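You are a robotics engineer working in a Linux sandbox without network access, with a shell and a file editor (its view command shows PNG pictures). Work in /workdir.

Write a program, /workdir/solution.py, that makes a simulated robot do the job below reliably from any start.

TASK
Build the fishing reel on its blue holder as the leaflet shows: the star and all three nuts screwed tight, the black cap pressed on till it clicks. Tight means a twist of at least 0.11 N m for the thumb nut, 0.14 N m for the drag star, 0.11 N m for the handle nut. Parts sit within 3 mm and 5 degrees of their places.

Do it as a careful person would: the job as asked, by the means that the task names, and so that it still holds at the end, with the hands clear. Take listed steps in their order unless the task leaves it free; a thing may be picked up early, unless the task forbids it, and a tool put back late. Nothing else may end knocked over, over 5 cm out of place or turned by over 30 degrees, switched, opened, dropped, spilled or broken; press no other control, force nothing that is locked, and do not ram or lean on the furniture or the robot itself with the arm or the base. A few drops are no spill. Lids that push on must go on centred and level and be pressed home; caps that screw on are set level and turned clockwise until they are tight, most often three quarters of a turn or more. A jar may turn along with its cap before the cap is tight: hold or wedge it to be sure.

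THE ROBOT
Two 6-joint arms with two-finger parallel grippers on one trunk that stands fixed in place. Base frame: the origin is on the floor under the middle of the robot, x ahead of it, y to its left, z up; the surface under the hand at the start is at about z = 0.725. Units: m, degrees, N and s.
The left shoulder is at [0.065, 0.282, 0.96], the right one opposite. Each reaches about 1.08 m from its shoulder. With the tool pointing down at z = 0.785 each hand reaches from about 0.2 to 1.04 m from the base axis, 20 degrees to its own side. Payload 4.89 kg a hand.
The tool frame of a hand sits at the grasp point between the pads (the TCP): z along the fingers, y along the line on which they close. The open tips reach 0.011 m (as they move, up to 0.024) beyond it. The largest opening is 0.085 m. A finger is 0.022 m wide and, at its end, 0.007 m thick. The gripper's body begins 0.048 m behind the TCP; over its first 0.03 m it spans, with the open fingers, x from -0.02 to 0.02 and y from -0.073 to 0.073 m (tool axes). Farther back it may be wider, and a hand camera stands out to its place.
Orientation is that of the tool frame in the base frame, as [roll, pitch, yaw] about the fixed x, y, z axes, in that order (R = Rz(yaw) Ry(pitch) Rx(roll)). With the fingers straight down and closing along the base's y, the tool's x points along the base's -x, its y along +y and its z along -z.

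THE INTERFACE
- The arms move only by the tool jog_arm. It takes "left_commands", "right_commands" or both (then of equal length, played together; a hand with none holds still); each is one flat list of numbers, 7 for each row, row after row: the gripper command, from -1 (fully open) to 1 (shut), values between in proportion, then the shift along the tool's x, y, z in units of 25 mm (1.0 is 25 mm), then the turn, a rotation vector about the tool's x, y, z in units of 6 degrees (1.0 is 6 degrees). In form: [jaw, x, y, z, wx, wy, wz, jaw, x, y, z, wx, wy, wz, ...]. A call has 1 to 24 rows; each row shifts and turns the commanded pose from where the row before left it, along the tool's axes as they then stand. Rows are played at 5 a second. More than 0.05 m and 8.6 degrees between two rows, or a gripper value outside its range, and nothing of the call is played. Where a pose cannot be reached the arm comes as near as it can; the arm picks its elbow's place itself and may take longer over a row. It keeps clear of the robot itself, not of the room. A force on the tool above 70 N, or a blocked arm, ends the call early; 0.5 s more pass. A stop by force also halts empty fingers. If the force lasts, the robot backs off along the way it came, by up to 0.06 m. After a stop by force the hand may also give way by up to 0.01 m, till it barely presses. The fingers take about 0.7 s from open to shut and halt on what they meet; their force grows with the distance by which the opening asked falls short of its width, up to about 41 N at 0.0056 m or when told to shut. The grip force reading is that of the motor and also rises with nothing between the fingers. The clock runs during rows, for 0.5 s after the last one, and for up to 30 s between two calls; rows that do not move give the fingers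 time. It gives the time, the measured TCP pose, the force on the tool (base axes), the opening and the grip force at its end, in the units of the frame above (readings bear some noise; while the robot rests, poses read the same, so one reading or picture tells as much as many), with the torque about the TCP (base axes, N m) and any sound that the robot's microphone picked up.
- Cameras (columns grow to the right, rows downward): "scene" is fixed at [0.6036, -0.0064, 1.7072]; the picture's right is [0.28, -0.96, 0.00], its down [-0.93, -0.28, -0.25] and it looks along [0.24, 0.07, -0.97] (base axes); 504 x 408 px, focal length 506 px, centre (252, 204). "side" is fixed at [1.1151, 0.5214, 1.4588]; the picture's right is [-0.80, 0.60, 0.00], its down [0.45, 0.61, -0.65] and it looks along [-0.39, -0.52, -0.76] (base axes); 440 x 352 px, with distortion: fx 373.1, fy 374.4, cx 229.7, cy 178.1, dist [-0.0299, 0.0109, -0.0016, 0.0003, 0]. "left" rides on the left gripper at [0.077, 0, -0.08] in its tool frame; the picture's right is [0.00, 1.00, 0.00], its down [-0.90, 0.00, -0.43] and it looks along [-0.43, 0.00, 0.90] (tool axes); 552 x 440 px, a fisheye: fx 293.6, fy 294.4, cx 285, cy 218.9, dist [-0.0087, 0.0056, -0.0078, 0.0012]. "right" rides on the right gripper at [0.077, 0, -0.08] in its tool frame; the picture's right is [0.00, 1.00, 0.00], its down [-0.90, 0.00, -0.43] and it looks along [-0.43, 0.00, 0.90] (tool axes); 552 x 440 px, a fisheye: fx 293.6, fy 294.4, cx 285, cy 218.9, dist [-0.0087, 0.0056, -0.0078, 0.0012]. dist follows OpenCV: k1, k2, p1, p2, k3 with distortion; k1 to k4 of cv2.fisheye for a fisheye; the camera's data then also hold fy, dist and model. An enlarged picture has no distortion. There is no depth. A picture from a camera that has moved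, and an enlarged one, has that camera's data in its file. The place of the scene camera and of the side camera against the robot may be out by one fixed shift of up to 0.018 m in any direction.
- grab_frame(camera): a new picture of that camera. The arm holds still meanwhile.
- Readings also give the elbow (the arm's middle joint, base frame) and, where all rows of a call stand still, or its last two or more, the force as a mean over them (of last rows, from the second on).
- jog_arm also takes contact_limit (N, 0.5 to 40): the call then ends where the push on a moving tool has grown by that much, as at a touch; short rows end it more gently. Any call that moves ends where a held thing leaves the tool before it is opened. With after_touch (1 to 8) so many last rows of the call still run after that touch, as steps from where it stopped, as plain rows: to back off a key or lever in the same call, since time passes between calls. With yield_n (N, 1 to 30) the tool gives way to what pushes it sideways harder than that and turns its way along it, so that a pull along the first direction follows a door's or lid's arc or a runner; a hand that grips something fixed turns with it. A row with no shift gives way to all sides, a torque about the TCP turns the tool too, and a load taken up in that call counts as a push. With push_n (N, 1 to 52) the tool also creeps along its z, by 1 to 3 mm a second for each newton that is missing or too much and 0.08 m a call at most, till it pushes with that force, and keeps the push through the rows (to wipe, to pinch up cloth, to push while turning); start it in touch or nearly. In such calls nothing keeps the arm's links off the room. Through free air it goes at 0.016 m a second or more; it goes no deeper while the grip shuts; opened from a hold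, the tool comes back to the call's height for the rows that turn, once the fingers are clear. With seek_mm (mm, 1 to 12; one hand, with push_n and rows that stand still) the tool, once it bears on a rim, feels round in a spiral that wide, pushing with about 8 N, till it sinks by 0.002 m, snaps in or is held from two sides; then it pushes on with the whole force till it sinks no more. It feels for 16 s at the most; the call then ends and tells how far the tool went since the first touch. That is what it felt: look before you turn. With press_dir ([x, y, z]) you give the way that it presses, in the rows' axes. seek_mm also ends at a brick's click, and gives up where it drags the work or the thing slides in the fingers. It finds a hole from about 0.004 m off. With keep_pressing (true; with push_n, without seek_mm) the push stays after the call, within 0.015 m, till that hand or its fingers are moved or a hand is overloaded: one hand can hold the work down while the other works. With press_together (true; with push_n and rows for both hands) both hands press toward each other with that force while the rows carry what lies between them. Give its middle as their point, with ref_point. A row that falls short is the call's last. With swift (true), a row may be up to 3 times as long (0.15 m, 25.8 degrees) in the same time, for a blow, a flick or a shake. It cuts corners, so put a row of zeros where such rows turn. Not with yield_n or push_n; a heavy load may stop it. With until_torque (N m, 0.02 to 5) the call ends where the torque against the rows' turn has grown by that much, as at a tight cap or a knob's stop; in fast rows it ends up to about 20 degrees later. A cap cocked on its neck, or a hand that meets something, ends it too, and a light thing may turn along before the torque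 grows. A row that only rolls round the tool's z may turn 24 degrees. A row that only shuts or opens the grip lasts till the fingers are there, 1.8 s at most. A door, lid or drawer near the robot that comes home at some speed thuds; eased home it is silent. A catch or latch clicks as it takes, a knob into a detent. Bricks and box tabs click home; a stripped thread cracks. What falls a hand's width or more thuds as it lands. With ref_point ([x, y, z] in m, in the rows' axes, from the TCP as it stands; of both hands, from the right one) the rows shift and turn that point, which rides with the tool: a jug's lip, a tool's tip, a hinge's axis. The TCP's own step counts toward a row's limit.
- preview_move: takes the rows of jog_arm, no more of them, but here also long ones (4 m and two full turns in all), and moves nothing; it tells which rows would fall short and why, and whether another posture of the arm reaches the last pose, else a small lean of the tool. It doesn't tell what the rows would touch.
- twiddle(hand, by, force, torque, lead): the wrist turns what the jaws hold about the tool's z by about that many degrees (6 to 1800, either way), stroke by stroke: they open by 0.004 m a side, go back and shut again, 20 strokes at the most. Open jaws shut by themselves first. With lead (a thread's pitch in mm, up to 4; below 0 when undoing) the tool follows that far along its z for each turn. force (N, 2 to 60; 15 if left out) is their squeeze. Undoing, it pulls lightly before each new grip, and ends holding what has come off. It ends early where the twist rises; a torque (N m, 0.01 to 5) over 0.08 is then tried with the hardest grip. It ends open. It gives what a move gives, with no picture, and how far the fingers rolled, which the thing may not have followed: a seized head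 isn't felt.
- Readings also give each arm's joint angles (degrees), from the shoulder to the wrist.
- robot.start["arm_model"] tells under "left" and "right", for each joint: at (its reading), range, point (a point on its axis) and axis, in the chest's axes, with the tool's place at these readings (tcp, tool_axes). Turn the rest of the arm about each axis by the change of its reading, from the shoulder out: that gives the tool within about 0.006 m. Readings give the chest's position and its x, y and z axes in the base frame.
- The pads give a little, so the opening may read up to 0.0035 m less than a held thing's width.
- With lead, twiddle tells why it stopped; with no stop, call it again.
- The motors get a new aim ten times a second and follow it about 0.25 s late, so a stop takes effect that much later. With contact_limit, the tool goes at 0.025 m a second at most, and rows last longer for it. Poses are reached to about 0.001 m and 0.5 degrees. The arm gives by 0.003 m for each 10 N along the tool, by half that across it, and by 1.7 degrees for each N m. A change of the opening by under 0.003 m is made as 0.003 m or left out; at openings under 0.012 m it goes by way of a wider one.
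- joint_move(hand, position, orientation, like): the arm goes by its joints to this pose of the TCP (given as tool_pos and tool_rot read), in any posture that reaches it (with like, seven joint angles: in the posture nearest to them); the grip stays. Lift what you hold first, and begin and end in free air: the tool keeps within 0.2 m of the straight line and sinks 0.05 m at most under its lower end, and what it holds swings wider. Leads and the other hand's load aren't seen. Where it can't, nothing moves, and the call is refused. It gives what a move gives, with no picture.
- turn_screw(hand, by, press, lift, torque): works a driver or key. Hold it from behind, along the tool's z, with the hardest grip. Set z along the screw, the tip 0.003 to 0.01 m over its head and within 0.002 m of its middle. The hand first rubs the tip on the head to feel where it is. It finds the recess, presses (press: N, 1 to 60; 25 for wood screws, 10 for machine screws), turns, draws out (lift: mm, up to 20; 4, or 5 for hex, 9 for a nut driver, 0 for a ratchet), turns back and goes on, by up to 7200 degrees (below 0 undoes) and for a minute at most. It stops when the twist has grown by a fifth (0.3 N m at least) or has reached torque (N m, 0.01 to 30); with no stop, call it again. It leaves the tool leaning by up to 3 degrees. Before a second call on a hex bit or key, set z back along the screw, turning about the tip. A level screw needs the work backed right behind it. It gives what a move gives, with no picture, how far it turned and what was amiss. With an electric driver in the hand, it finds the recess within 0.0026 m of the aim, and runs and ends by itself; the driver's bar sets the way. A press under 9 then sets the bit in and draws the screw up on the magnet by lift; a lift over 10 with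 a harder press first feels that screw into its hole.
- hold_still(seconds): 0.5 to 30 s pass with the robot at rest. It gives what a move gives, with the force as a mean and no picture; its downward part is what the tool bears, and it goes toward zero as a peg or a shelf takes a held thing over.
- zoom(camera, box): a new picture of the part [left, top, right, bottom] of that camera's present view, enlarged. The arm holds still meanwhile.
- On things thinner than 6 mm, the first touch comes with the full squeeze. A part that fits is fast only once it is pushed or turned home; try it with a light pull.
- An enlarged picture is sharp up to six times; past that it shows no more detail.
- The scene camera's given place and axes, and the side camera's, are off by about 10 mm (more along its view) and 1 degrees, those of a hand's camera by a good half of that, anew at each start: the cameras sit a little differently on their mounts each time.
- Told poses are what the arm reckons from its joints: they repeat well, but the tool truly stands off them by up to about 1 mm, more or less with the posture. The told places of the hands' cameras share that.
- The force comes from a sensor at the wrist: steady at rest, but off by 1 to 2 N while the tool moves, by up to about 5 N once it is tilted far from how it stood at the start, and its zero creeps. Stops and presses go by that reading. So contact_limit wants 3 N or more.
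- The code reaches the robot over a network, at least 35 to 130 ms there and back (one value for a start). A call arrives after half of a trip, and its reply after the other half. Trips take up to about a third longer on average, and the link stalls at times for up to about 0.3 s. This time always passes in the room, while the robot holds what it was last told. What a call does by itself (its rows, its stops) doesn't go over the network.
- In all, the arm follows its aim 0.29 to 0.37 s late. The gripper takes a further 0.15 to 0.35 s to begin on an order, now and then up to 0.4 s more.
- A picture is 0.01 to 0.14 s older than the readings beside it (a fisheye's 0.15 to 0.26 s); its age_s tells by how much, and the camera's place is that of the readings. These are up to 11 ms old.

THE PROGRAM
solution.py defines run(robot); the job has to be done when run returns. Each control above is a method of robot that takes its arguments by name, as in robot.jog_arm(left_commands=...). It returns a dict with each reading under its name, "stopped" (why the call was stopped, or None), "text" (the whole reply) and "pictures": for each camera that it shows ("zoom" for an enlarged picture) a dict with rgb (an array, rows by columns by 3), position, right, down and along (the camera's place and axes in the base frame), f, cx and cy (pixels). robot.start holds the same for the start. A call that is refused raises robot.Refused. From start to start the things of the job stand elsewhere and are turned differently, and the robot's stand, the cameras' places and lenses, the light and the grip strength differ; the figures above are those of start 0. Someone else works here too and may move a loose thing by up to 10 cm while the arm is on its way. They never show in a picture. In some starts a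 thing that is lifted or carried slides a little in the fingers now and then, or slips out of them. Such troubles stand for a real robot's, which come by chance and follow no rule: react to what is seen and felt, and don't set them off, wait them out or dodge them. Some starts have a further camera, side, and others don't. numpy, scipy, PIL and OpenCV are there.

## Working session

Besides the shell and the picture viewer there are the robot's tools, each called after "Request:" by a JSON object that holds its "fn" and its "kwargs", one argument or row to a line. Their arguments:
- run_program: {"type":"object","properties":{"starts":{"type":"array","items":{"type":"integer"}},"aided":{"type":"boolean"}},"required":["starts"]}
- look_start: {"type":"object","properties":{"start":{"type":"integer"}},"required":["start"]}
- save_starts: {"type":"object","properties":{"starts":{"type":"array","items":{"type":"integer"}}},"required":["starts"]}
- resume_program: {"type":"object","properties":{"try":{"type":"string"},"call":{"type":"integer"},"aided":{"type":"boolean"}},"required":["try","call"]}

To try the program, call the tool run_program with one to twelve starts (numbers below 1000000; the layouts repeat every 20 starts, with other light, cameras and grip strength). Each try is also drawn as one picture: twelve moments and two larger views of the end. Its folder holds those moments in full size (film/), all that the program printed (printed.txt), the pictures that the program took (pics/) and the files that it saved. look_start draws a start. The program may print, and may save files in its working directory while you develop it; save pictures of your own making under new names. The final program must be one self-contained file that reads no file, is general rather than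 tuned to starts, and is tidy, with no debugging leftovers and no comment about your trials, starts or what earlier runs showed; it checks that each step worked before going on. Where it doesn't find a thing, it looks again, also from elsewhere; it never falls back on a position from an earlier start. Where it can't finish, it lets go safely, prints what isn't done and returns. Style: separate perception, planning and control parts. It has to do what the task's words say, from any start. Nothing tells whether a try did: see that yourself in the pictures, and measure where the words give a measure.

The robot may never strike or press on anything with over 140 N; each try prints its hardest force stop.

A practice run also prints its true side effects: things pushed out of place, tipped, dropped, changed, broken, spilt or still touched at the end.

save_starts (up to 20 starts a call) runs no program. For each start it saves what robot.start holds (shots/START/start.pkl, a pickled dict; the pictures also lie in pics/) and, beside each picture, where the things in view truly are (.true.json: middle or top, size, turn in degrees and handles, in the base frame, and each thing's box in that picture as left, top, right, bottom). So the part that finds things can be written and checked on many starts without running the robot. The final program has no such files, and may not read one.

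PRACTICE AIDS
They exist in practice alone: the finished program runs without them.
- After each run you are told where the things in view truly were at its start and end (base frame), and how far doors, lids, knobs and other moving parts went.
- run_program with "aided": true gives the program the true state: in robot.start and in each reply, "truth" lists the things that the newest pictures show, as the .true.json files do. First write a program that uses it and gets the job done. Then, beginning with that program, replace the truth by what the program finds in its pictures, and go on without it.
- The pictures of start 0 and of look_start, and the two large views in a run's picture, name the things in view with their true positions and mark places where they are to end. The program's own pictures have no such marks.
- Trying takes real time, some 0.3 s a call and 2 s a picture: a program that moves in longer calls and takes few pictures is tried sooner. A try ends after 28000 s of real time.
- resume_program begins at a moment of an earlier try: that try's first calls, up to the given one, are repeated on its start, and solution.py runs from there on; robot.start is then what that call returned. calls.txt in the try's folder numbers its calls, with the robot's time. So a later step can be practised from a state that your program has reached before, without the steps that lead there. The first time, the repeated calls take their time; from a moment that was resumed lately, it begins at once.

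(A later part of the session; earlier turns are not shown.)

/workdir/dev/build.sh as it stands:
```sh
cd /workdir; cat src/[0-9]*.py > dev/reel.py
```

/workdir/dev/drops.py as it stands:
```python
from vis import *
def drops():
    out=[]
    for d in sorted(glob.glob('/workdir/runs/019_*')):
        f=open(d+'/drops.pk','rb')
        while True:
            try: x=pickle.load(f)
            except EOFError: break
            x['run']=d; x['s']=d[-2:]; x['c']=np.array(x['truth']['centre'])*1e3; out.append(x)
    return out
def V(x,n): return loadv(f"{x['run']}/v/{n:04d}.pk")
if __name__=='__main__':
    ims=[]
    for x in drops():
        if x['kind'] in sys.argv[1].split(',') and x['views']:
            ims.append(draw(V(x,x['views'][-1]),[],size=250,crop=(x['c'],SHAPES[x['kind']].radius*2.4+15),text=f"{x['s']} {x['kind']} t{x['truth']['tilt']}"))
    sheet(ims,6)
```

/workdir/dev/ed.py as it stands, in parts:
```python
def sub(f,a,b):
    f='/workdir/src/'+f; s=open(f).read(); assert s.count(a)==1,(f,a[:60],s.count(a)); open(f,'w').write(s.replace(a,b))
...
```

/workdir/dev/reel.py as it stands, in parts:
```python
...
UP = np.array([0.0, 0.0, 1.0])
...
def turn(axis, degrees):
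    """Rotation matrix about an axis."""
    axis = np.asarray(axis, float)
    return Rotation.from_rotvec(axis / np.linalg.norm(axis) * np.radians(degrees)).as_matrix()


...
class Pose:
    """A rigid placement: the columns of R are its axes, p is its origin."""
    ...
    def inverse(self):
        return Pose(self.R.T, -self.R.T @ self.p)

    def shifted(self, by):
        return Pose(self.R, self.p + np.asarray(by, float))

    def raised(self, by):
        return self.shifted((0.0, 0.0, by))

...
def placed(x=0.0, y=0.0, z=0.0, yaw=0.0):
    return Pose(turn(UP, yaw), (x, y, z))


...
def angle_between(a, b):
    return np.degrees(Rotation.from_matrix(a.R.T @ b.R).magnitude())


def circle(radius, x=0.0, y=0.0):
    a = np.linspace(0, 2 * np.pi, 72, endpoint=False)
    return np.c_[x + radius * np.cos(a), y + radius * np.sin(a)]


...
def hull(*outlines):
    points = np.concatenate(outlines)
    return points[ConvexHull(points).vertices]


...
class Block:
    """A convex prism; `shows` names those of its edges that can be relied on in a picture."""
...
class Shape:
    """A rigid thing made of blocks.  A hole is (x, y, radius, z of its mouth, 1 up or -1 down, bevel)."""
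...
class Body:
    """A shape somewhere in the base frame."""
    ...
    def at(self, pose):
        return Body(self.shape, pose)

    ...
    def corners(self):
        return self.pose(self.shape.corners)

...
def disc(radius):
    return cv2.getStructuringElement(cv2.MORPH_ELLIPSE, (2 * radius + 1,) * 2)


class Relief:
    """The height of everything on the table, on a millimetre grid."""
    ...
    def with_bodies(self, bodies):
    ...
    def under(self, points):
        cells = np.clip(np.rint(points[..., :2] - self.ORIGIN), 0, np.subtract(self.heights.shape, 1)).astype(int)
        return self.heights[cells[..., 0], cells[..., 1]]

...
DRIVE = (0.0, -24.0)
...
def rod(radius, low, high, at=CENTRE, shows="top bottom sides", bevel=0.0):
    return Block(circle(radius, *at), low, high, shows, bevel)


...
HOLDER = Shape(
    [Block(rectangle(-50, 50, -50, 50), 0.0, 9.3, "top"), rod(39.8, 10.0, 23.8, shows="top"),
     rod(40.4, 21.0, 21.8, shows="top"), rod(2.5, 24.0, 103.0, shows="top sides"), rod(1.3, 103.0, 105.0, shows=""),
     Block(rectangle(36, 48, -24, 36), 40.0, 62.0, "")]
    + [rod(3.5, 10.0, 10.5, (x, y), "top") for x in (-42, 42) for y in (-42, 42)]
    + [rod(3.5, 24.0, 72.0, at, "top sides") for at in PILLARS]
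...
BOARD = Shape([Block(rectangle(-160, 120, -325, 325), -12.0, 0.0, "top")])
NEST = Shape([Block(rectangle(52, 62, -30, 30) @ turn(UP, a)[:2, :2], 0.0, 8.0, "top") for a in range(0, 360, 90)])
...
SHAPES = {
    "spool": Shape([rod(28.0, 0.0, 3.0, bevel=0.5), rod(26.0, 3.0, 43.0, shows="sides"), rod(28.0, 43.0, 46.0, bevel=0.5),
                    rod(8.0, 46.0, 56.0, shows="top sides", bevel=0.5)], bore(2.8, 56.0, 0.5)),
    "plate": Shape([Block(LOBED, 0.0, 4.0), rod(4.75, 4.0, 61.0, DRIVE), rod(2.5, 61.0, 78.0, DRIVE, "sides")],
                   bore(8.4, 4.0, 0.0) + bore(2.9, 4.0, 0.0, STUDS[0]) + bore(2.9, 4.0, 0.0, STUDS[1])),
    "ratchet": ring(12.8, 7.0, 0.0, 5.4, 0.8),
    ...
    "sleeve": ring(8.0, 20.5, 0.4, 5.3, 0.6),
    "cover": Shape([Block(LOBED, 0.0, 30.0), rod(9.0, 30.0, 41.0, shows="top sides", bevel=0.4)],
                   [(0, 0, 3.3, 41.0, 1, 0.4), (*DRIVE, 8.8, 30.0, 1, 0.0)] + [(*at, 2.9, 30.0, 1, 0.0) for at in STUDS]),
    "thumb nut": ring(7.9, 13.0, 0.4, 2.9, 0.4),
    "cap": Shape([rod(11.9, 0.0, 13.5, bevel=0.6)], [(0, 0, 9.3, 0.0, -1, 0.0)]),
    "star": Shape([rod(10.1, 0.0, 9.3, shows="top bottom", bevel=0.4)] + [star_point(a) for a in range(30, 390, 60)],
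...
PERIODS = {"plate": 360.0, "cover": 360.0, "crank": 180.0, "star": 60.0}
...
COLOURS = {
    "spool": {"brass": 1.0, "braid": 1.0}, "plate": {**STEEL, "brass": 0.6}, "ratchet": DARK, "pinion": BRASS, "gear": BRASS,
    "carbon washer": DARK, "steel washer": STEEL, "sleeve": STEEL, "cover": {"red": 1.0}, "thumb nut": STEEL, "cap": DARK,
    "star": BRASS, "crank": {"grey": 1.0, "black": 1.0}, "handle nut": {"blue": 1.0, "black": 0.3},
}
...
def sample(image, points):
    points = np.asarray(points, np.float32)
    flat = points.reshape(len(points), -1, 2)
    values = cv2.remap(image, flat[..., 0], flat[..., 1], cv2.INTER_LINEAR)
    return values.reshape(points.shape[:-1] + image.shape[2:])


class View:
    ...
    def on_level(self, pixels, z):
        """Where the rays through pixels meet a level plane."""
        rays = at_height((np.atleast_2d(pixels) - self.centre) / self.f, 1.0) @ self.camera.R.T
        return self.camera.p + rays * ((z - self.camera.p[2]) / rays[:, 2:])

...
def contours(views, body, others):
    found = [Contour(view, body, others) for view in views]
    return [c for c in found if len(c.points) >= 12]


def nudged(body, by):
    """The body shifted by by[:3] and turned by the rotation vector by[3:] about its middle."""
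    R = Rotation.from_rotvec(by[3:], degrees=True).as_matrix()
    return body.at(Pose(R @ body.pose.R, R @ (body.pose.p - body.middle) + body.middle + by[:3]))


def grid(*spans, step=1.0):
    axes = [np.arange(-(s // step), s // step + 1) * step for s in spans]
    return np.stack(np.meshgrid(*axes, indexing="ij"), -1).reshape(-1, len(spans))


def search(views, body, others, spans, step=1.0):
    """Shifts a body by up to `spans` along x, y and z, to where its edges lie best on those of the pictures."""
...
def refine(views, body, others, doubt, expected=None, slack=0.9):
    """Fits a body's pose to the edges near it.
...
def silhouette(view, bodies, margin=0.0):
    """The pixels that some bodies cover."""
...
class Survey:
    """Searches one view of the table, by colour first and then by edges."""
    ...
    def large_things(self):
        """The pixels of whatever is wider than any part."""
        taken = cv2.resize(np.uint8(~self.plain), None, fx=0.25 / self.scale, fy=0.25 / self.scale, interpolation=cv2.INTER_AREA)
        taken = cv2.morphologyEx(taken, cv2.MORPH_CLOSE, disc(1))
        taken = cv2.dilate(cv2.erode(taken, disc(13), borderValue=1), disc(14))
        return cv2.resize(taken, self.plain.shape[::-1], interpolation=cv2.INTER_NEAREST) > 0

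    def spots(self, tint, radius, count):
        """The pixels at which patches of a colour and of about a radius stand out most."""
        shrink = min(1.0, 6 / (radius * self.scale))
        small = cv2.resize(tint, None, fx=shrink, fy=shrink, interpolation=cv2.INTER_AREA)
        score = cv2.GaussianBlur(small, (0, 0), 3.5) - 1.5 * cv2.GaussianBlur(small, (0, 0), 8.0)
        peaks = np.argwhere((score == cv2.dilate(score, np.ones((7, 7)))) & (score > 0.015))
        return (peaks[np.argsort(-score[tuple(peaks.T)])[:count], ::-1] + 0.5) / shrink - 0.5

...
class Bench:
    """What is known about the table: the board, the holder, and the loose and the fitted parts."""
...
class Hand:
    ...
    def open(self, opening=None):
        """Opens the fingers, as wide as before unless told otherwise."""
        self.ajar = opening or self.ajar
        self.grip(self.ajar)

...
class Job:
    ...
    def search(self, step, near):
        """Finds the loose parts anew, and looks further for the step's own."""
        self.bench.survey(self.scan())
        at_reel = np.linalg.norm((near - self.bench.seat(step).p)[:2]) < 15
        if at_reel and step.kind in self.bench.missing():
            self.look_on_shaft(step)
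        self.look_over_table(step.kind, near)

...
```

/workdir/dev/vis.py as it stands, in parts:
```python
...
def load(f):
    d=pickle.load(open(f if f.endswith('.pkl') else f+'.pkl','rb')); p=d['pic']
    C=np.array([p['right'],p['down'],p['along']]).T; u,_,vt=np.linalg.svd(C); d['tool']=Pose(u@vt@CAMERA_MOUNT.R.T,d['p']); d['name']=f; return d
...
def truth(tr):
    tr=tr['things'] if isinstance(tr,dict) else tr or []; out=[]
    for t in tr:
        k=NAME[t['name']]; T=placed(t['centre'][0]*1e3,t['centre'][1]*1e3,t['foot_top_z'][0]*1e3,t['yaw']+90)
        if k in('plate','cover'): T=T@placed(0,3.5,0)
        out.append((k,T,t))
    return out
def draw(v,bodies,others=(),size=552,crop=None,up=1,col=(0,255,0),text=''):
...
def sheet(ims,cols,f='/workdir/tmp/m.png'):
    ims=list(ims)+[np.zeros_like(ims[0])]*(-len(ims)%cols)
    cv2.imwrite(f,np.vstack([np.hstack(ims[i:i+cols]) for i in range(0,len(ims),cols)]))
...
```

View /workdir/tmp/m.png

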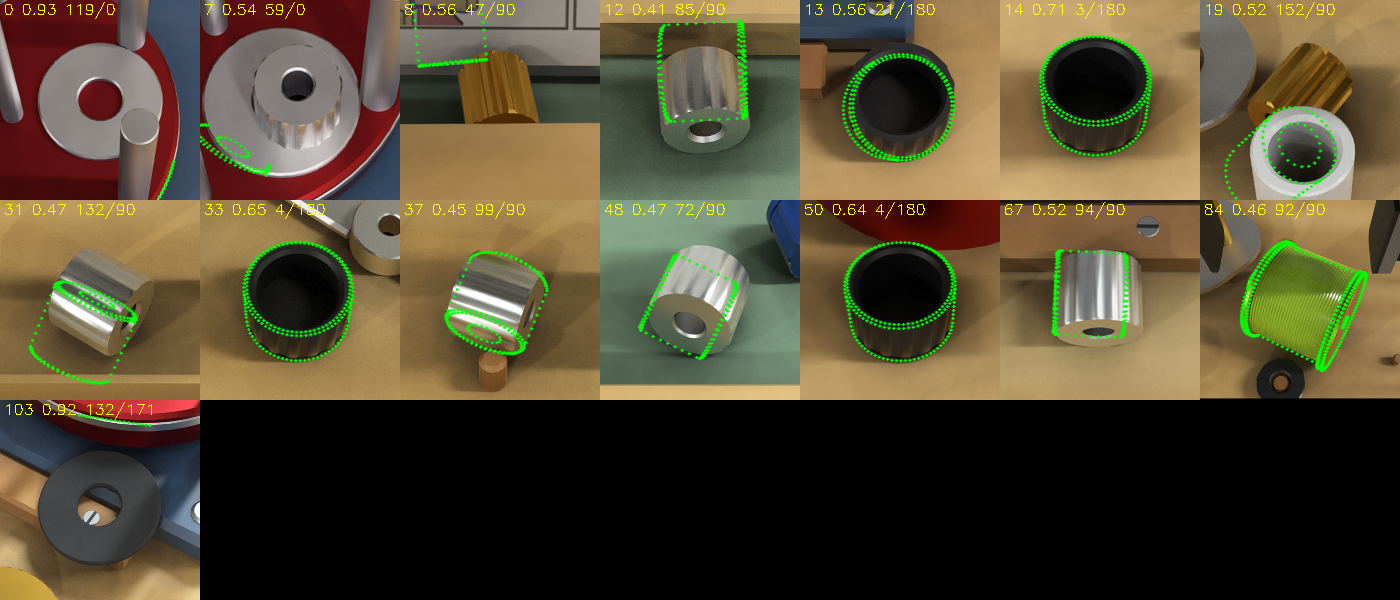

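```bash
cd /workdir/dev; python3 - <<'E'
from drops import *
D=[x for x in drops() if len(x['views'])==2]
ims=[]
def enh(im,g=0.55): return np.uint8(255*(im/255)**g)
for i in (14,33):
    x=D[i]; vs=[V(x,n) for n in x['views']]; b=Body(SHAPES['cap'],Pose(turn((1,0,0),180),x['c']+(0,0,6.75)))
    for sl in (1.5,.9): s,b=refine(vs,b,[],(2,2,.5,.3,.3,3),slack=sl)
    print(s,b.pose.p); ims.append(enh(draw(vs[1],[b],size=380,crop=(x['c'],34))))
for i,x in enumerate(D):
    if x['kind']=='cover' and x['truth']['tilt']>170: print(i,x['truth']); ims.append(enh(draw(V(x,x['views'][1]),[],size=380,crop=(x['c'],110))))
n=0
for i,x in enumerate(D):
    if x['kind']=='ratchet' and x['s'] in('31','33'): print(i,x['truth']); ims+=[enh(draw(V(x,n),[],size=380,crop=(x['c'],34))) for n in x['views']]
sheet(ims,4)
for i in (12,31,37,48,67):
    x=D[i]; vs=[V(x,n) for n in x['views']]; sh=SHAPES['thumb nut']; out=[]
    for yaw in range(0,180,10):
        R=turn(UP,yaw)@turn((0,1,0),90); b=Body(sh,Pose(R,x['c']-R@sh.middle)); s0,b=search(vs,b,[],(1.5,1.5,.5),0.5); s,b=refine(vs,b,[],(1,1,.3,2,2,8)); out.append((round(s,2),round(s0,2),yaw,(b.middle-x['c']).round(1).tolist()))
    print(i,sorted(out)[::-1][:2],x['truth']['size'],x['truth']['foot_top_z'])
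E
```

```text
0.5830780934287028 [ 739.97 -149.03  750.54]
0.5459631845071443 [755.91  -5.64 749.71]
91 {'name': 'side cover', 'centre': [0.777, -0.225, 0.758], 'size': [0.087, 0.08, 0.041], 'yaw': 63.0, 'tilt': 175, 'foot_top_z': [0.734, 0.782]}
104 {'name': 'side cover', 'centre': [0.903, -0.275, 0.757], 'size': [0.087, 0.08, 0.041], 'yaw': 175.0, 'tilt': 180, 'foot_top_z': [0.737, 0.778]}
80 {'name': 'ratchet wheel', 'centre': [0.781, 0.039, 0.74], 'size': [0.026, 0.026, 0.007], 'yaw': -115.0, 'tilt': 0, 'foot_top_z': [0.737, 0.744]}
90 {'name': 'ratchet wheel', 'centre': [0.774, 0.03, 0.74], 'size': [0.026, 0.026, 0.007], 'yaw': 71.0, 'tilt': 180, 'foot_top_z': [0.737, 0.744]}
12 [(np.float64(0.65), np.float64(0.11), 20, [-0.3, -0.5, -0.4]), (np.float64(0.65), np.float64(0.06), 30, [-0.3, -0.5, -0.4])] [0.016, 0.016, 0.013] [0.722, 0.743]
31 [(np.float64(0.67), np.float64(0.18), 50, [0.0, -0.3, -0.9]), (np.float64(0.67), np.float64(0.16), 60, [0.0, -0.3, -0.9])] [0.016, 0.016, 0.013] [0.734, 0.755]
37 [(np.float64(0.67), np.float64(0.25), 70, [-0.4, 0.4, -0.7]), (np.float64(0.66), np.float64(0.18), 60, [-0.5, 0.3, -0.5])] [0.016, 0.016, 0.013] [0.734, 0.755]
48 [(np.float64(0.75), np.float64(0.37), 160, [-0.2, -0.1, 0.0]), (np.float64(0.74), np.float64(0.22), 170, [-0.4, -0.1, 0.2])] [0.016, 0.016, 0.013] [0.722, 0.743]
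67 [(np.float64(0.66), np.float64(0.3), 0, [-0.0, 0.3, 0.2]), (np.float64(0.66), np.float64(0.2), 10, [-0.0, 0.3, 0.1])] [0.016, 0.016, 0.013] [0.734, 0.755]
```

View /workdir/tmp/m.png

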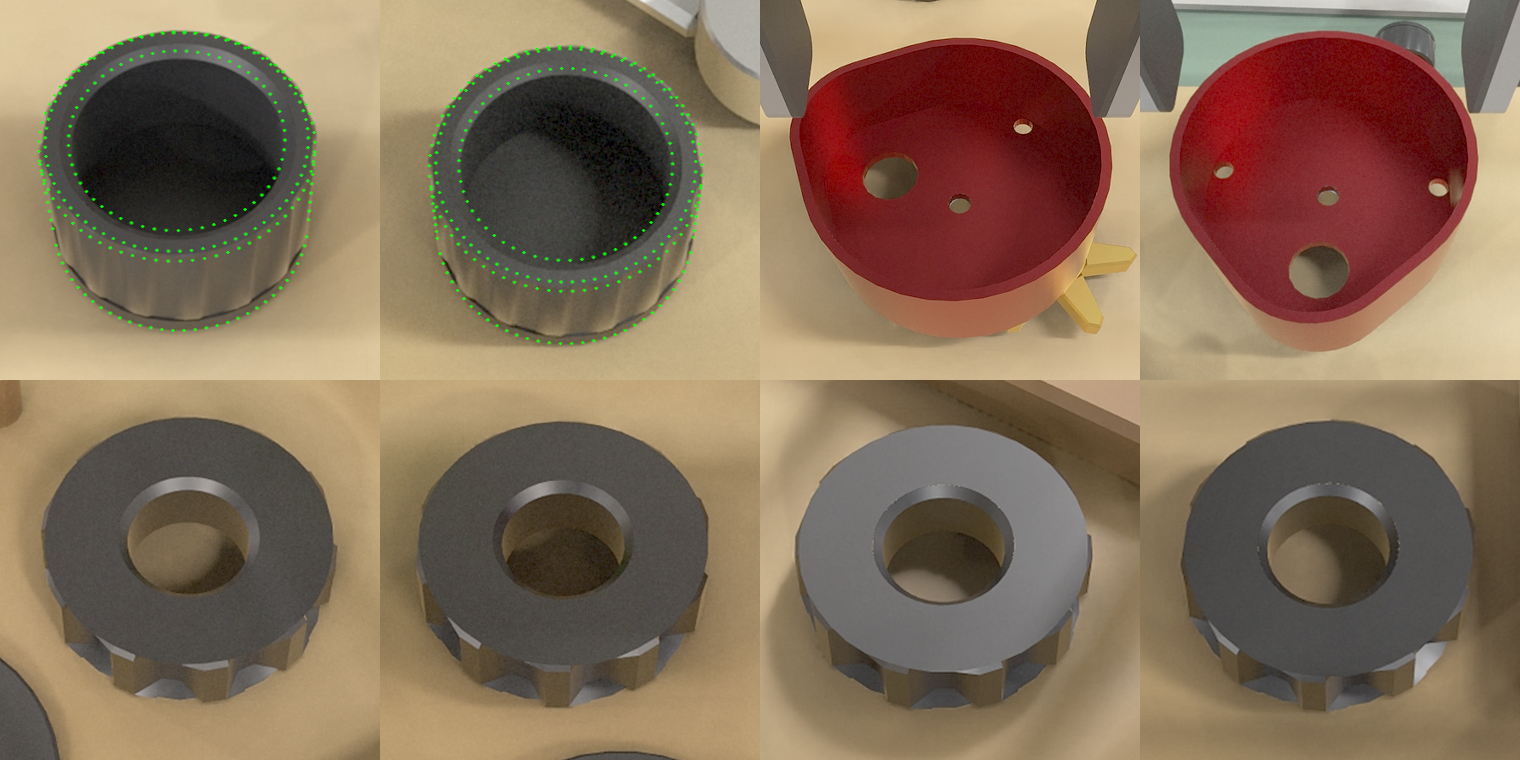

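```bash
cd /workdir/dev; cat ed.py; python3 - <<'E'
from ed import *
sub('20_shapes','[(0, 0, 9.3, 0.0, -1, 0.0)]','[(0, 0, 9.2, 0.0, -1, 1.0)]')
sub('20_shapes','''rod(9.0, 30.0, 41.0, shows="top sides", bevel=0.4)],
''','''rod(9.0, 30.0, 41.0, shows="top sides", bevel=0.4),
                    Block(hull(circle(37.7), circle(20.7, *DRIVE)), 0.0, 0.5, "bottom")],
''')
E
sh build.sh; cat > t_spot.py <<'E'
from drops import *
import multiprocessing as mp
cv2.setNumThreads(1)
D=drops()
def one(i):
    x=D[i]; v=V(x,x['scan']); kind=x['kind']; board=Body(BOARD,placed(*x['board']))
    known=[Body(SHAPES.get(k,HOLDER),Pose(R,p)) if k else Body(Shape([rod(1,0,1)]),Pose(R,p)) for k,R,p in x['known']]
    known+=[Body(Shape([rod(SHAPES[y['kind']].radius,0,1)]),placed(*y['c'])) for y in D[:i] if y['s']==x['s']]
    S=Survey(v,board); covered=silhouette(v,known+[Body(NEST,board.pose)],0.8); aside=S.large_things()
    tint=S.tint(COLOURS[kind])*~covered*~aside; radius=np.ptp(SHAPES[kind].corners[:,1])/2
    P=S.spots(tint,radius,8); P=v.on_level(P,x['c'][2]) if len(P) else np.zeros((0,3)); d=np.linalg.norm(P-x['c'],axis=1); ok=np.where(d<0.6*SHAPES[kind].radius+6)[0]
    line=f"{i} {x['s']} {kind} t{x['truth']['tilt']} rank {ok[0] if len(ok) else None} of {len(P)} d {d.min() if len(d) else -1:.0f} at {x['c']-x['board']}"
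    return (ok[0] if len(ok) else 99),line,draw(v,[],size=150,crop=(x['c'],SHAPES[kind].radius*2+40),text=str(i))
if __name__=='__main__':
    with mp.Pool(2) as P: R=P.map(one,[i for i,x in enumerate(D) if x['c'][2]>700],1)
    for r,l,_ in R:
        if r>0: print(l)
    print(len(R)); sheet([r[2] for r in R if r[0]>0],10)
E
time python3 t_spot.py
```

```text
def sub(f,a,b):
    f='/workdir/src/'+f; s=open(f).read(); assert s.count(a)==1,(f,a[:60],s.count(a)); open(f,'w').write(s.replace(a,b))
def between(f,a,z,b):
    f='/workdir/src/'+f; s=open(f).read(); assert s.count(a)==1,(f,a[:60],s.count(a)); i=s.index(a); j=s.index(z,i+1) if z else len(s); open(f,'w').write(s[:i]+b+s[j:])
0 21 steel washer t0 rank None of 7 d 200 at [  3.09 -21.01  25.  ]
2 21 sleeve t0 rank 2 of 8 d 5 at [73.09 -0.01 10.  ]
4 21 plate t109 rank None of 4 d 145 at [-43.91   5.99  32.  ]
6 21 ratchet t162 rank 2 of 8 d 7 at [-18.91  74.99   7.  ]
7 21 thumb nut t0 rank None of 8 d 194 at [  5.09 -25.01  32.  ]
9 21 carbon washer t0 rank 1 of 8 d 2 at [-56.91  94.99   1.  ]
13 21 cap t180 rank 2 of 8 d 6 at [-64.91 -47.01   7.  ]
16 22 steel washer t7 rank 1 of 7 d 9 at [-56.51  31.18  13.  ]
18 22 thumb nut t0 rank None of 6 d 184 at [ 22.49 -15.82  30.  ]
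21 22 plate t129 rank 2 of 5 d 32 at [-87.51  49.18  11.  ]
22 22 ratchet t0 rank None of 8 d 154 at [-7.51 35.18 27.  ]
29 24 crank t0 rank 1 of 3 d 5 at [ -14.69 -127.71   14.  ]
30 24 gear t0 rank None of 4 d 93 at [-4.69 21.29 29.  ]
33 24 cap t180 rank None of 8 d 86 at [ -33.69 -106.71    7.  ]
34 24 star t16 rank None of 2 d 313 at [ -16.69 -102.71   15.  ]
35 24 ratchet t0 rank None of 8 d 91 at [-7.69 14.29 37.  ]
37 24 thumb nut t90 rank 1 of 8 d 4 at [ -2.69 113.29   7.  ]
40 25 thumb nut t0 rank None of 7 d 232 at [-42.09  61.38   6.  ]
41 25 ratchet t0 rank None of 6 d 204 at [-9.09 20.38 27.  ]
43 25 crank t89 rank 1 of 3 d 26 at [-13.09 -86.62  14.  ]
45 25 gear t0 rank None of 2 d 98 at [-32.09  83.38   5.  ]
52 26 plate t103 rank 1 of 3 d 39 at [-29.92  57.69  37.  ]
55 26 steel washer t163 rank 1 of 7 d 9 at [-74.92  29.69   5.  ]
56 26 sleeve t90 rank 2 of 8 d 3 at [-199.92 -138.31   -4.  ]
59 28 crank t0 rank 1 of 4 d 7 at [  -8.03 -116.86   14.  ]
65 28 plate t97 rank None of 4 d 49 at [-31.03  27.14  35.  ]
66 28 steel washer t0 rank None of 6 d 67 at [-49.03  36.14  11.  ]
67 28 thumb nut t90 rank 5 of 8 d 8 at [-70.03  -8.86   7.  ]
70 28 gear t0 rank None of 3 d 170 at [14.97 14.14 29.  ]
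71 31 pinion t90 rank None of 6 d 96 at [14.99 16.04 30.  ]
73 31 steel washer t0 rank 2 of 6 d 13 at [-50.01  24.04  11.  ]
76 31 gear t0 rank None of 4 d 112 at [-7.01 20.04 29.  ]
84 31 crank t90 rank 1 of 4 d 17 at [ -45.01 -106.96   13.  ]
86 33 plate t119 rank 1 of 4 d 23 at [-148.56   25.91    8.  ]
94 33 crank t90 rank 2 of 5 d 18 at [  67.44 -143.09    9.  ]
95 33 gear t0 rank None of 0 d -1 at [-5.56 35.91 29.  ]
96 33 carbon washer t25 rank None of 8 d 167 at [-26.56  20.91  31.  ]
102 37 steel washer t9 rank 1 of 6 d 13 at [-50.24  25.83  11.  ]
104 37 crank t53 rank 2 of 4 d 37 at [  -1.24 -128.17   18.  ]
106Traceback (most recent call last):
  File "<stdin>", line 2, in <module>
  File "/workdir/dev/ed.py", line 2, in sub
    f='/workdir/src/'+f; s=open(f).read(); assert s.count(a)==1,(f,a[:60],s.count(a)); open(f,'w').write(s.replace(a,b))
                           ~~~~^^^
FileNotFoundError: [Errno 2] No such file or directory: '/workdir/src/20_shapes'

real	0m10.610s
user	0m19.422s
sys	0m1.090s
```

View /workdir/tmp/m.png

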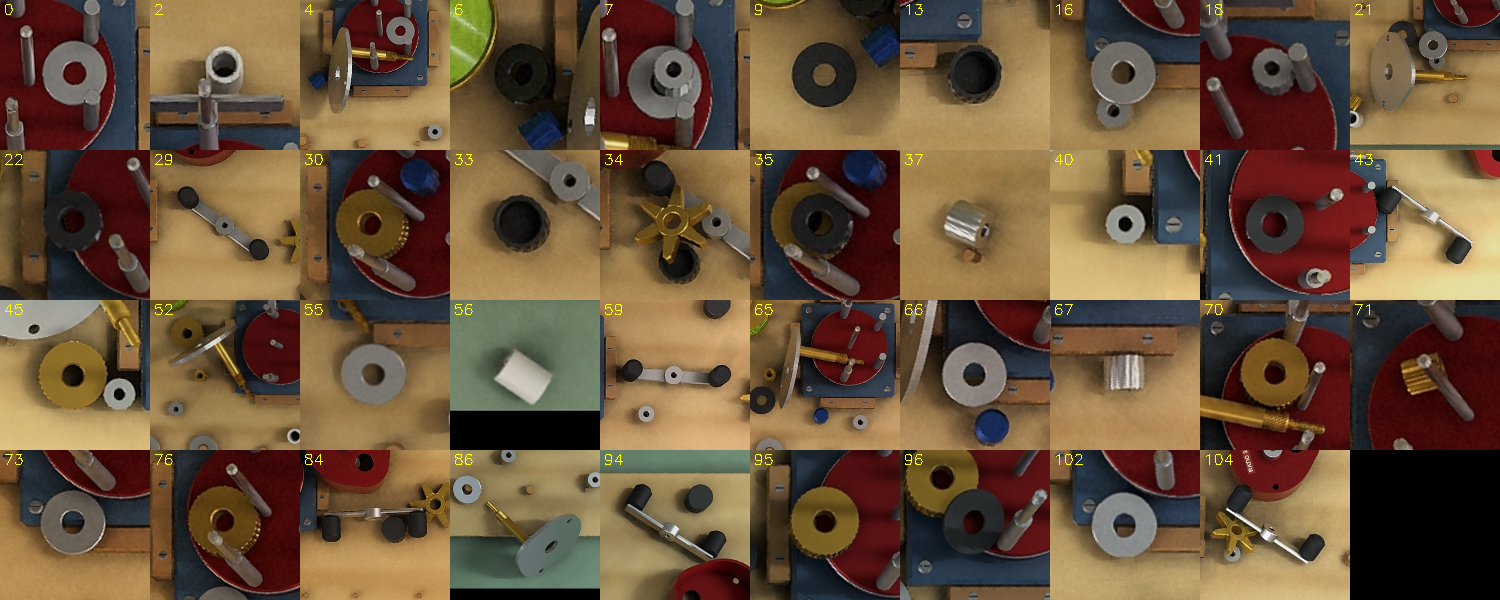

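```bash
cd /workdir/dev; python3 - <<'E'
from ed import *
sub('20_shapes.py','[(0, 0, 9.3, 0.0, -1, 0.0)]','[(0, 0, 9.2, 0.0, -1, 1.0)]')
sub('20_shapes.py','''rod(9.0, 30.0, 41.0, shows="top sides", bevel=0.4)],
''','''rod(9.0, 30.0, 41.0, shows="top sides", bevel=0.4),
                    Block(hull(circle(37.7), circle(20.7, *DRIVE)), 0.0, 0.5, "bottom")],
''')
E
cat build.sh; cd ..; sh dev/build.sh; cd dev; cat > t_any.py <<'E'
from drops import *
import multiprocessing as mp, reel
cv2.setNumThreads(1)
RECT=int(os.environ.get('RECT',1))
def search(views, body, others, spans, step=1.0):
    shifts = grid(*spans, step=step)
    total, weight = np.zeros(len(shifts)), 1e-9
    for c in contours(views, body, others):
        view, pick = c.view, slice(None, None, 1 + len(c.points) // 110)
        local = np.float32(view.camera.inverse()(body.pose(c.points[pick])))
        nx, ny = c.normals[pick].T
        grain = view.grain(0.35 * step * c.scale)
        for first in range(0, len(shifts), 8000):
            moved = local + np.float32(shifts[first:first + 8000] @ view.camera.R)[:, None]
            found = sample(grain, view.centre + view.f * moved[..., :2] / moved[..., 2:])
            m=found[..., 0] * np.float32(nx * nx - ny * ny) + found[..., 1] * np.float32(2 * nx * ny)
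            if RECT: m=np.sqrt(np.clip(m,0,1)) if RECT==2 else np.clip(m,0,1)
            total[first:first + 8000] += c.share * m.mean(1)
        weight += c.share
    best = np.argmax(total)
    return total[best] / weight, body.at(body.pose.shifted(shifts[best]))
def ways_up(kind):
    period=PERIODS.get(kind); out=[]
    for tilt in range(0,91 if kind in FLIP else 181,18):
        n=max(1,round(20*np.sin(np.radians(tilt))))
        for h,tw in product(np.arange(n)*360/n, np.arange(0,period or 1,max(15,(period or 0)/12))):
            out.append(turn(UP,h)@turn((0,1,0),tilt)@turn(UP,tw))
    return out
FLIP=('ratchet','pinion','gear','carbon washer','steel washer','sleeve','thumb nut','star')
def worth(views,body,others,support):
    return (support-0.35)*sum(len(c.points) for c in contours(views,body,others))
def fit_anyhow(views,kind,near,level,others):
    shape=SHAPES[kind]; r=shape.radius; beam=[]
    for R in ways_up(kind):
        b=Body(shape,Pose(R,near-R@shape.middle)); beam.append(b.at(b.pose.raised(level-b.corners[:,2].min())))
    step=r/9+0.2; spans=(0.5*r+4,0.5*r+4,3.1*step)
    for keep,angle in ((20,9.),(12,4.5),(8,0)):
        fits=sorted((search(views,b,[],spans,step) for b in beam),key=lambda f:-f[0])
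        best=[]
        for s,b in fits:
            if len(best)<keep and all(np.linalg.norm(b.pose.R[:,2]-o.pose.R[:,2])>0.2 or (kind in PERIODS and angle_between(b.pose,o.pose)>12) for o in best): best.append(b)
        beam=[nudged(b,np.r_[0,0,0,b.pose.R@d*angle]) for b in best for d in [np.zeros(3),*np.eye(3)[:2+(kind in PERIODS)],*-np.eye(3)[:2+(kind in PERIODS)]]]
        step=max(step/2,0.6); spans=(2.1*step,)*3
    fits=[]
    for b in best:
        for slack in (r/15+0.7,0.9): s,b=refine(views[:2],b,others,(4,4,4,8,8,8),slack=slack)
        fits.append((worth(views[:2],b,others,s),s,b))
    return max(fits,key=lambda f:f[0])[1:]
def one(i):
    x=D[i]; views=[V(x,n) for n in x['views']+[x['scan']]]; kind=x['kind']; r=SHAPES[kind].radius
    others=[Body(SHAPES.get(k,HOLDER),Pose(R,p)) for k,R,p in x['known'] if k and np.linalg.norm(p-x['c'])<130]
    near=x['c']+np.random.RandomState(i).uniform(-1,1,3)*(0.35*r+2)
    rel=Bench(placed(*x['board'])).ground.with_bodies(others); level=Relief(cv2.morphologyEx(np.float32(rel.heights),cv2.MORPH_OPEN,disc(7))).under(x['c'])
    t=time.process_time(); s,b=fit_anyhow(views,kind,near,level,others)
    tt=x['truth']['tilt']; e=abs(b.pose.tilt-tt)
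    if kind in FLIP: e=min(e,abs(180-b.pose.tilt-tt))
    bad=np.linalg.norm(b.middle-x['c'])>3.5 or (e>5 and tt>=0)
    line=f"{i} {x['s']} {kind} s={s:.2f} tilt {b.pose.tilt:.0f}/{tt} d={b.middle-x['c']} level {level-737:.0f} cpu {time.process_time()-t:.0f}"
    return bad,line,draw(views[1],[b],others,size=200,crop=(x['c'],r*2.4+12),text=f"{i} {s:.2f} {b.pose.tilt:.0f}/{tt}"),s
D=[x for x in drops() if len(x['views'])==2]
if __name__=='__main__':
    I=[i for i,x in enumerate(D) if len(sys.argv)<2 or x['kind'] in sys.argv[1].split(',') or str(i) in sys.argv[1].split(',')]
    with mp.Pool(2) as P: R=P.map(one,I,1)
    for bad,l,_,_ in R:
        if bad: print(l)
    print(len(R),'bad',sum(r[0] for r in R),'good supports',np.percentile([r[3] for r in R if not r[0]],[0,10,50]))
    sheet([r[2] for r in R if r[0]] or [R[0][2]],7)
E
for R in 0 2 1; do RECT=$R python3 t_any.py "0,7,8,12,13,14,19,31,33,37,48,50,67,84,103"; done
```

```text
cd /workdir; cat src/[0-9]*.py > dev/reel.py
8 21 pinion s=0.53 tilt 50/90 d=[-1.17  0.35  6.44] level -12 cpu 2
12 21 thumb nut s=0.47 tilt 107/90 d=[ 0.79 -0.8  -1.64] level -12 cpu 2
13 21 cap s=0.56 tilt 21/180 d=[ 0.67  0.41 -6.98] level 0 cpu 3
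31 24 thumb nut s=0.47 tilt 47/90 d=[-5.69  2.55 -2.45] level 0 cpu 2
37 24 thumb nut s=0.44 tilt 80/90 d=[ 1.98  0.56 -4.15] level 0 cpu 2
67 28 thumb nut s=0.53 tilt 74/90 d=[-0.06  0.6   1.73] level 0 cpu 2
84 33 spool s=0.45 tilt 92/90 d=[ 1.23  0.66 -4.92] level 0 cpu 5
15 bad 7 good supports [0.56 0.59 0.64]
8 21 pinion s=0.54 tilt 50/90 d=[-1.1   0.44  6.34] level -12 cpu 2
13 21 cap s=0.56 tilt 21/180 d=[ 0.67  0.41 -6.98] level 0 cpu 4
31 24 thumb nut s=0.49 tilt 55/90 d=[-0.41 -0.38 -2.08] level 0 cpu 2
84 33 spool s=0.45 tilt 92/90 d=[ 1.23  0.66 -4.92] level 0 cpu 5
15 bad 4 good supports [0.56 0.6  0.66]
8 21 pinion s=0.54 tilt 50/90 d=[-1.17  0.44  6.43] level -12 cpu 2
13 21 cap s=0.56 tilt 21/180 d=[ 0.67  0.41 -6.98] level 0 cpu 3
31 24 thumb nut s=0.50 tilt 60/90 d=[-7.79  0.73 -1.14] level 0 cpu 2
37 24 thumb nut s=0.48 tilt 96/90 d=[ 1.34  0.51 -2.79] level 0 cpu 2
84 33 spool s=0.45 tilt 92/90 d=[ 1.24  0.65 -4.91] level 0 cpu 3
15 bad 5 good supports [0.56 0.6  0.65]
```

```bash
cd /workdir/dev; python3 - <<'E'
from drops import *
D=[x for x in drops() if len(x['views'])==2]
ims=[]
for i in (13,84,31):
    x=D[i]; print(x['truth']); r=SHAPES[x['kind']].radius
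    for n in x['views']+[x['scan']]:
        v=V(x,n); ims.append(draw(v,[Body(Shape([rod(1,0,0.1)]),placed(*x['c']))],size=300,crop=(x['c'],r*2.6+8)))
        t=pickle.load(open(f"{x['run']}/v/{n:04d}.pk",'rb'))['truth']; print([q['centre'] for k,T,q in truth(t) if k==x['kind']])
sheet(ims,5)
E
RECT=2 python3 t_any.py plate,cover,crank,star
```

```text
{'name': 'spool cap', 'centre': [0.725, -0.047, 0.744], 'size': [0.024, 0.024, 0.014], 'yaw': 148.0, 'tilt': 180, 'foot_top_z': [0.737, 0.75]}
[[0.725, -0.047, 0.744]]
[[0.725, -0.047, 0.744]]
[[0.725, -0.047, 0.744]]
{'name': 'braid spool', 'centre': [0.801, 0.121, 0.765], 'size': [0.056, 0.056, 0.056], 'yaw': 155.0, 'tilt': 90, 'foot_top_z': [0.726, 0.804]}
[[0.801, 0.121, 0.765]]
[[0.801, 0.121, 0.765]]
[[0.801, 0.121, 0.765]]
{'name': 'thumb nut', 'centre': [0.642, 0.042, 0.744], 'size': [0.016, 0.016, 0.013], 'yaw': 145.0, 'tilt': 90, 'foot_top_z': [0.734, 0.755]}
[[0.642, 0.042, 0.744], [0.72, 0.207, 0.743]]
[[0.642, 0.042, 0.744], [0.72, 0.207, 0.743]]
[[0.642, 0.042, 0.744], [0.72, 0.207, 0.743]]
65 28 plate s=0.54 tilt 97/97 d=[-4.67  0.82 -3.38] level 23 cpu 22
83 31 crank s=0.39 tilt 115/90 d=[0.62 0.11 0.36] level 0 cpu 31
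102 37 crank s=0.43 tilt 65/53 d=[-0.45  0.23 -2.17] level 0 cpu 30
30 bad 3 good supports [0.49 0.61 0.73]
```

```bash
cd /workdir/dev; python3 - <<'E'
from t_any import *
ims=[]
for i in (13,84,31,83,102):
    x=D[i]; kind=x['kind']; sh=SHAPES[kind]; vs=[V(x,n) for n in x['views']]; out=[]
    others=[Body(SHAPES.get(k,HOLDER),Pose(R,p)) for k,R,p in x['known'] if k and np.linalg.norm(p-x['c'])<130]
    for yaw,tw in product(range(0,360,10) if x['truth']['tilt']<180 else [0],range(0,180,15) if kind=='crank' else [0]):
        R=turn(UP,yaw)@turn((0,1,0),x['truth']['tilt'])@turn(UP,tw); b=Body(sh,Pose(R,x['c']-R@sh.middle)); out.append(search(vs,b,[],(1,1,1),1))
    out2=[refine(vs,refine(vs,b,others,(1,1,1,2,2,8),slack=2)[1],others,(1,1,1,2,2,8)) for s,b in sorted(out,key=lambda f:-f[0])[:8]]
    s,b=max(out2,key=lambda f:f[0]); print(i,kind,s,max(f[0] for f in out),b.pose.tilt,b.middle-x['c'])
    ims+=[draw(v,[b],others,size=300,crop=(x['c'],sh.radius*2.4+8)) for v in vs]
sheet(ims,5)
E
```

```text
13 cap 0.4382389007813114 0.43253643255845364 170.5155114501649 [-1.4   0.14 -3.75]
84 spool 0.64241712389957 0.3331381087383807 89.86276567153158 [ 0.42  0.11 -0.88]
31 thumb nut 0.6788916784879545 0.28100346229005785 89.89511492685159 [ 0.11 -0.32 -1.1 ]
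83 crank 0.527149686845323 0.3100410917442729 88.83567582891418 [ 0.22  0.12 -0.45]
102 crank 0.5106551629484104 0.3342012144832708 52.59883912911286 [-0.04 -0.04 -2.37]
```

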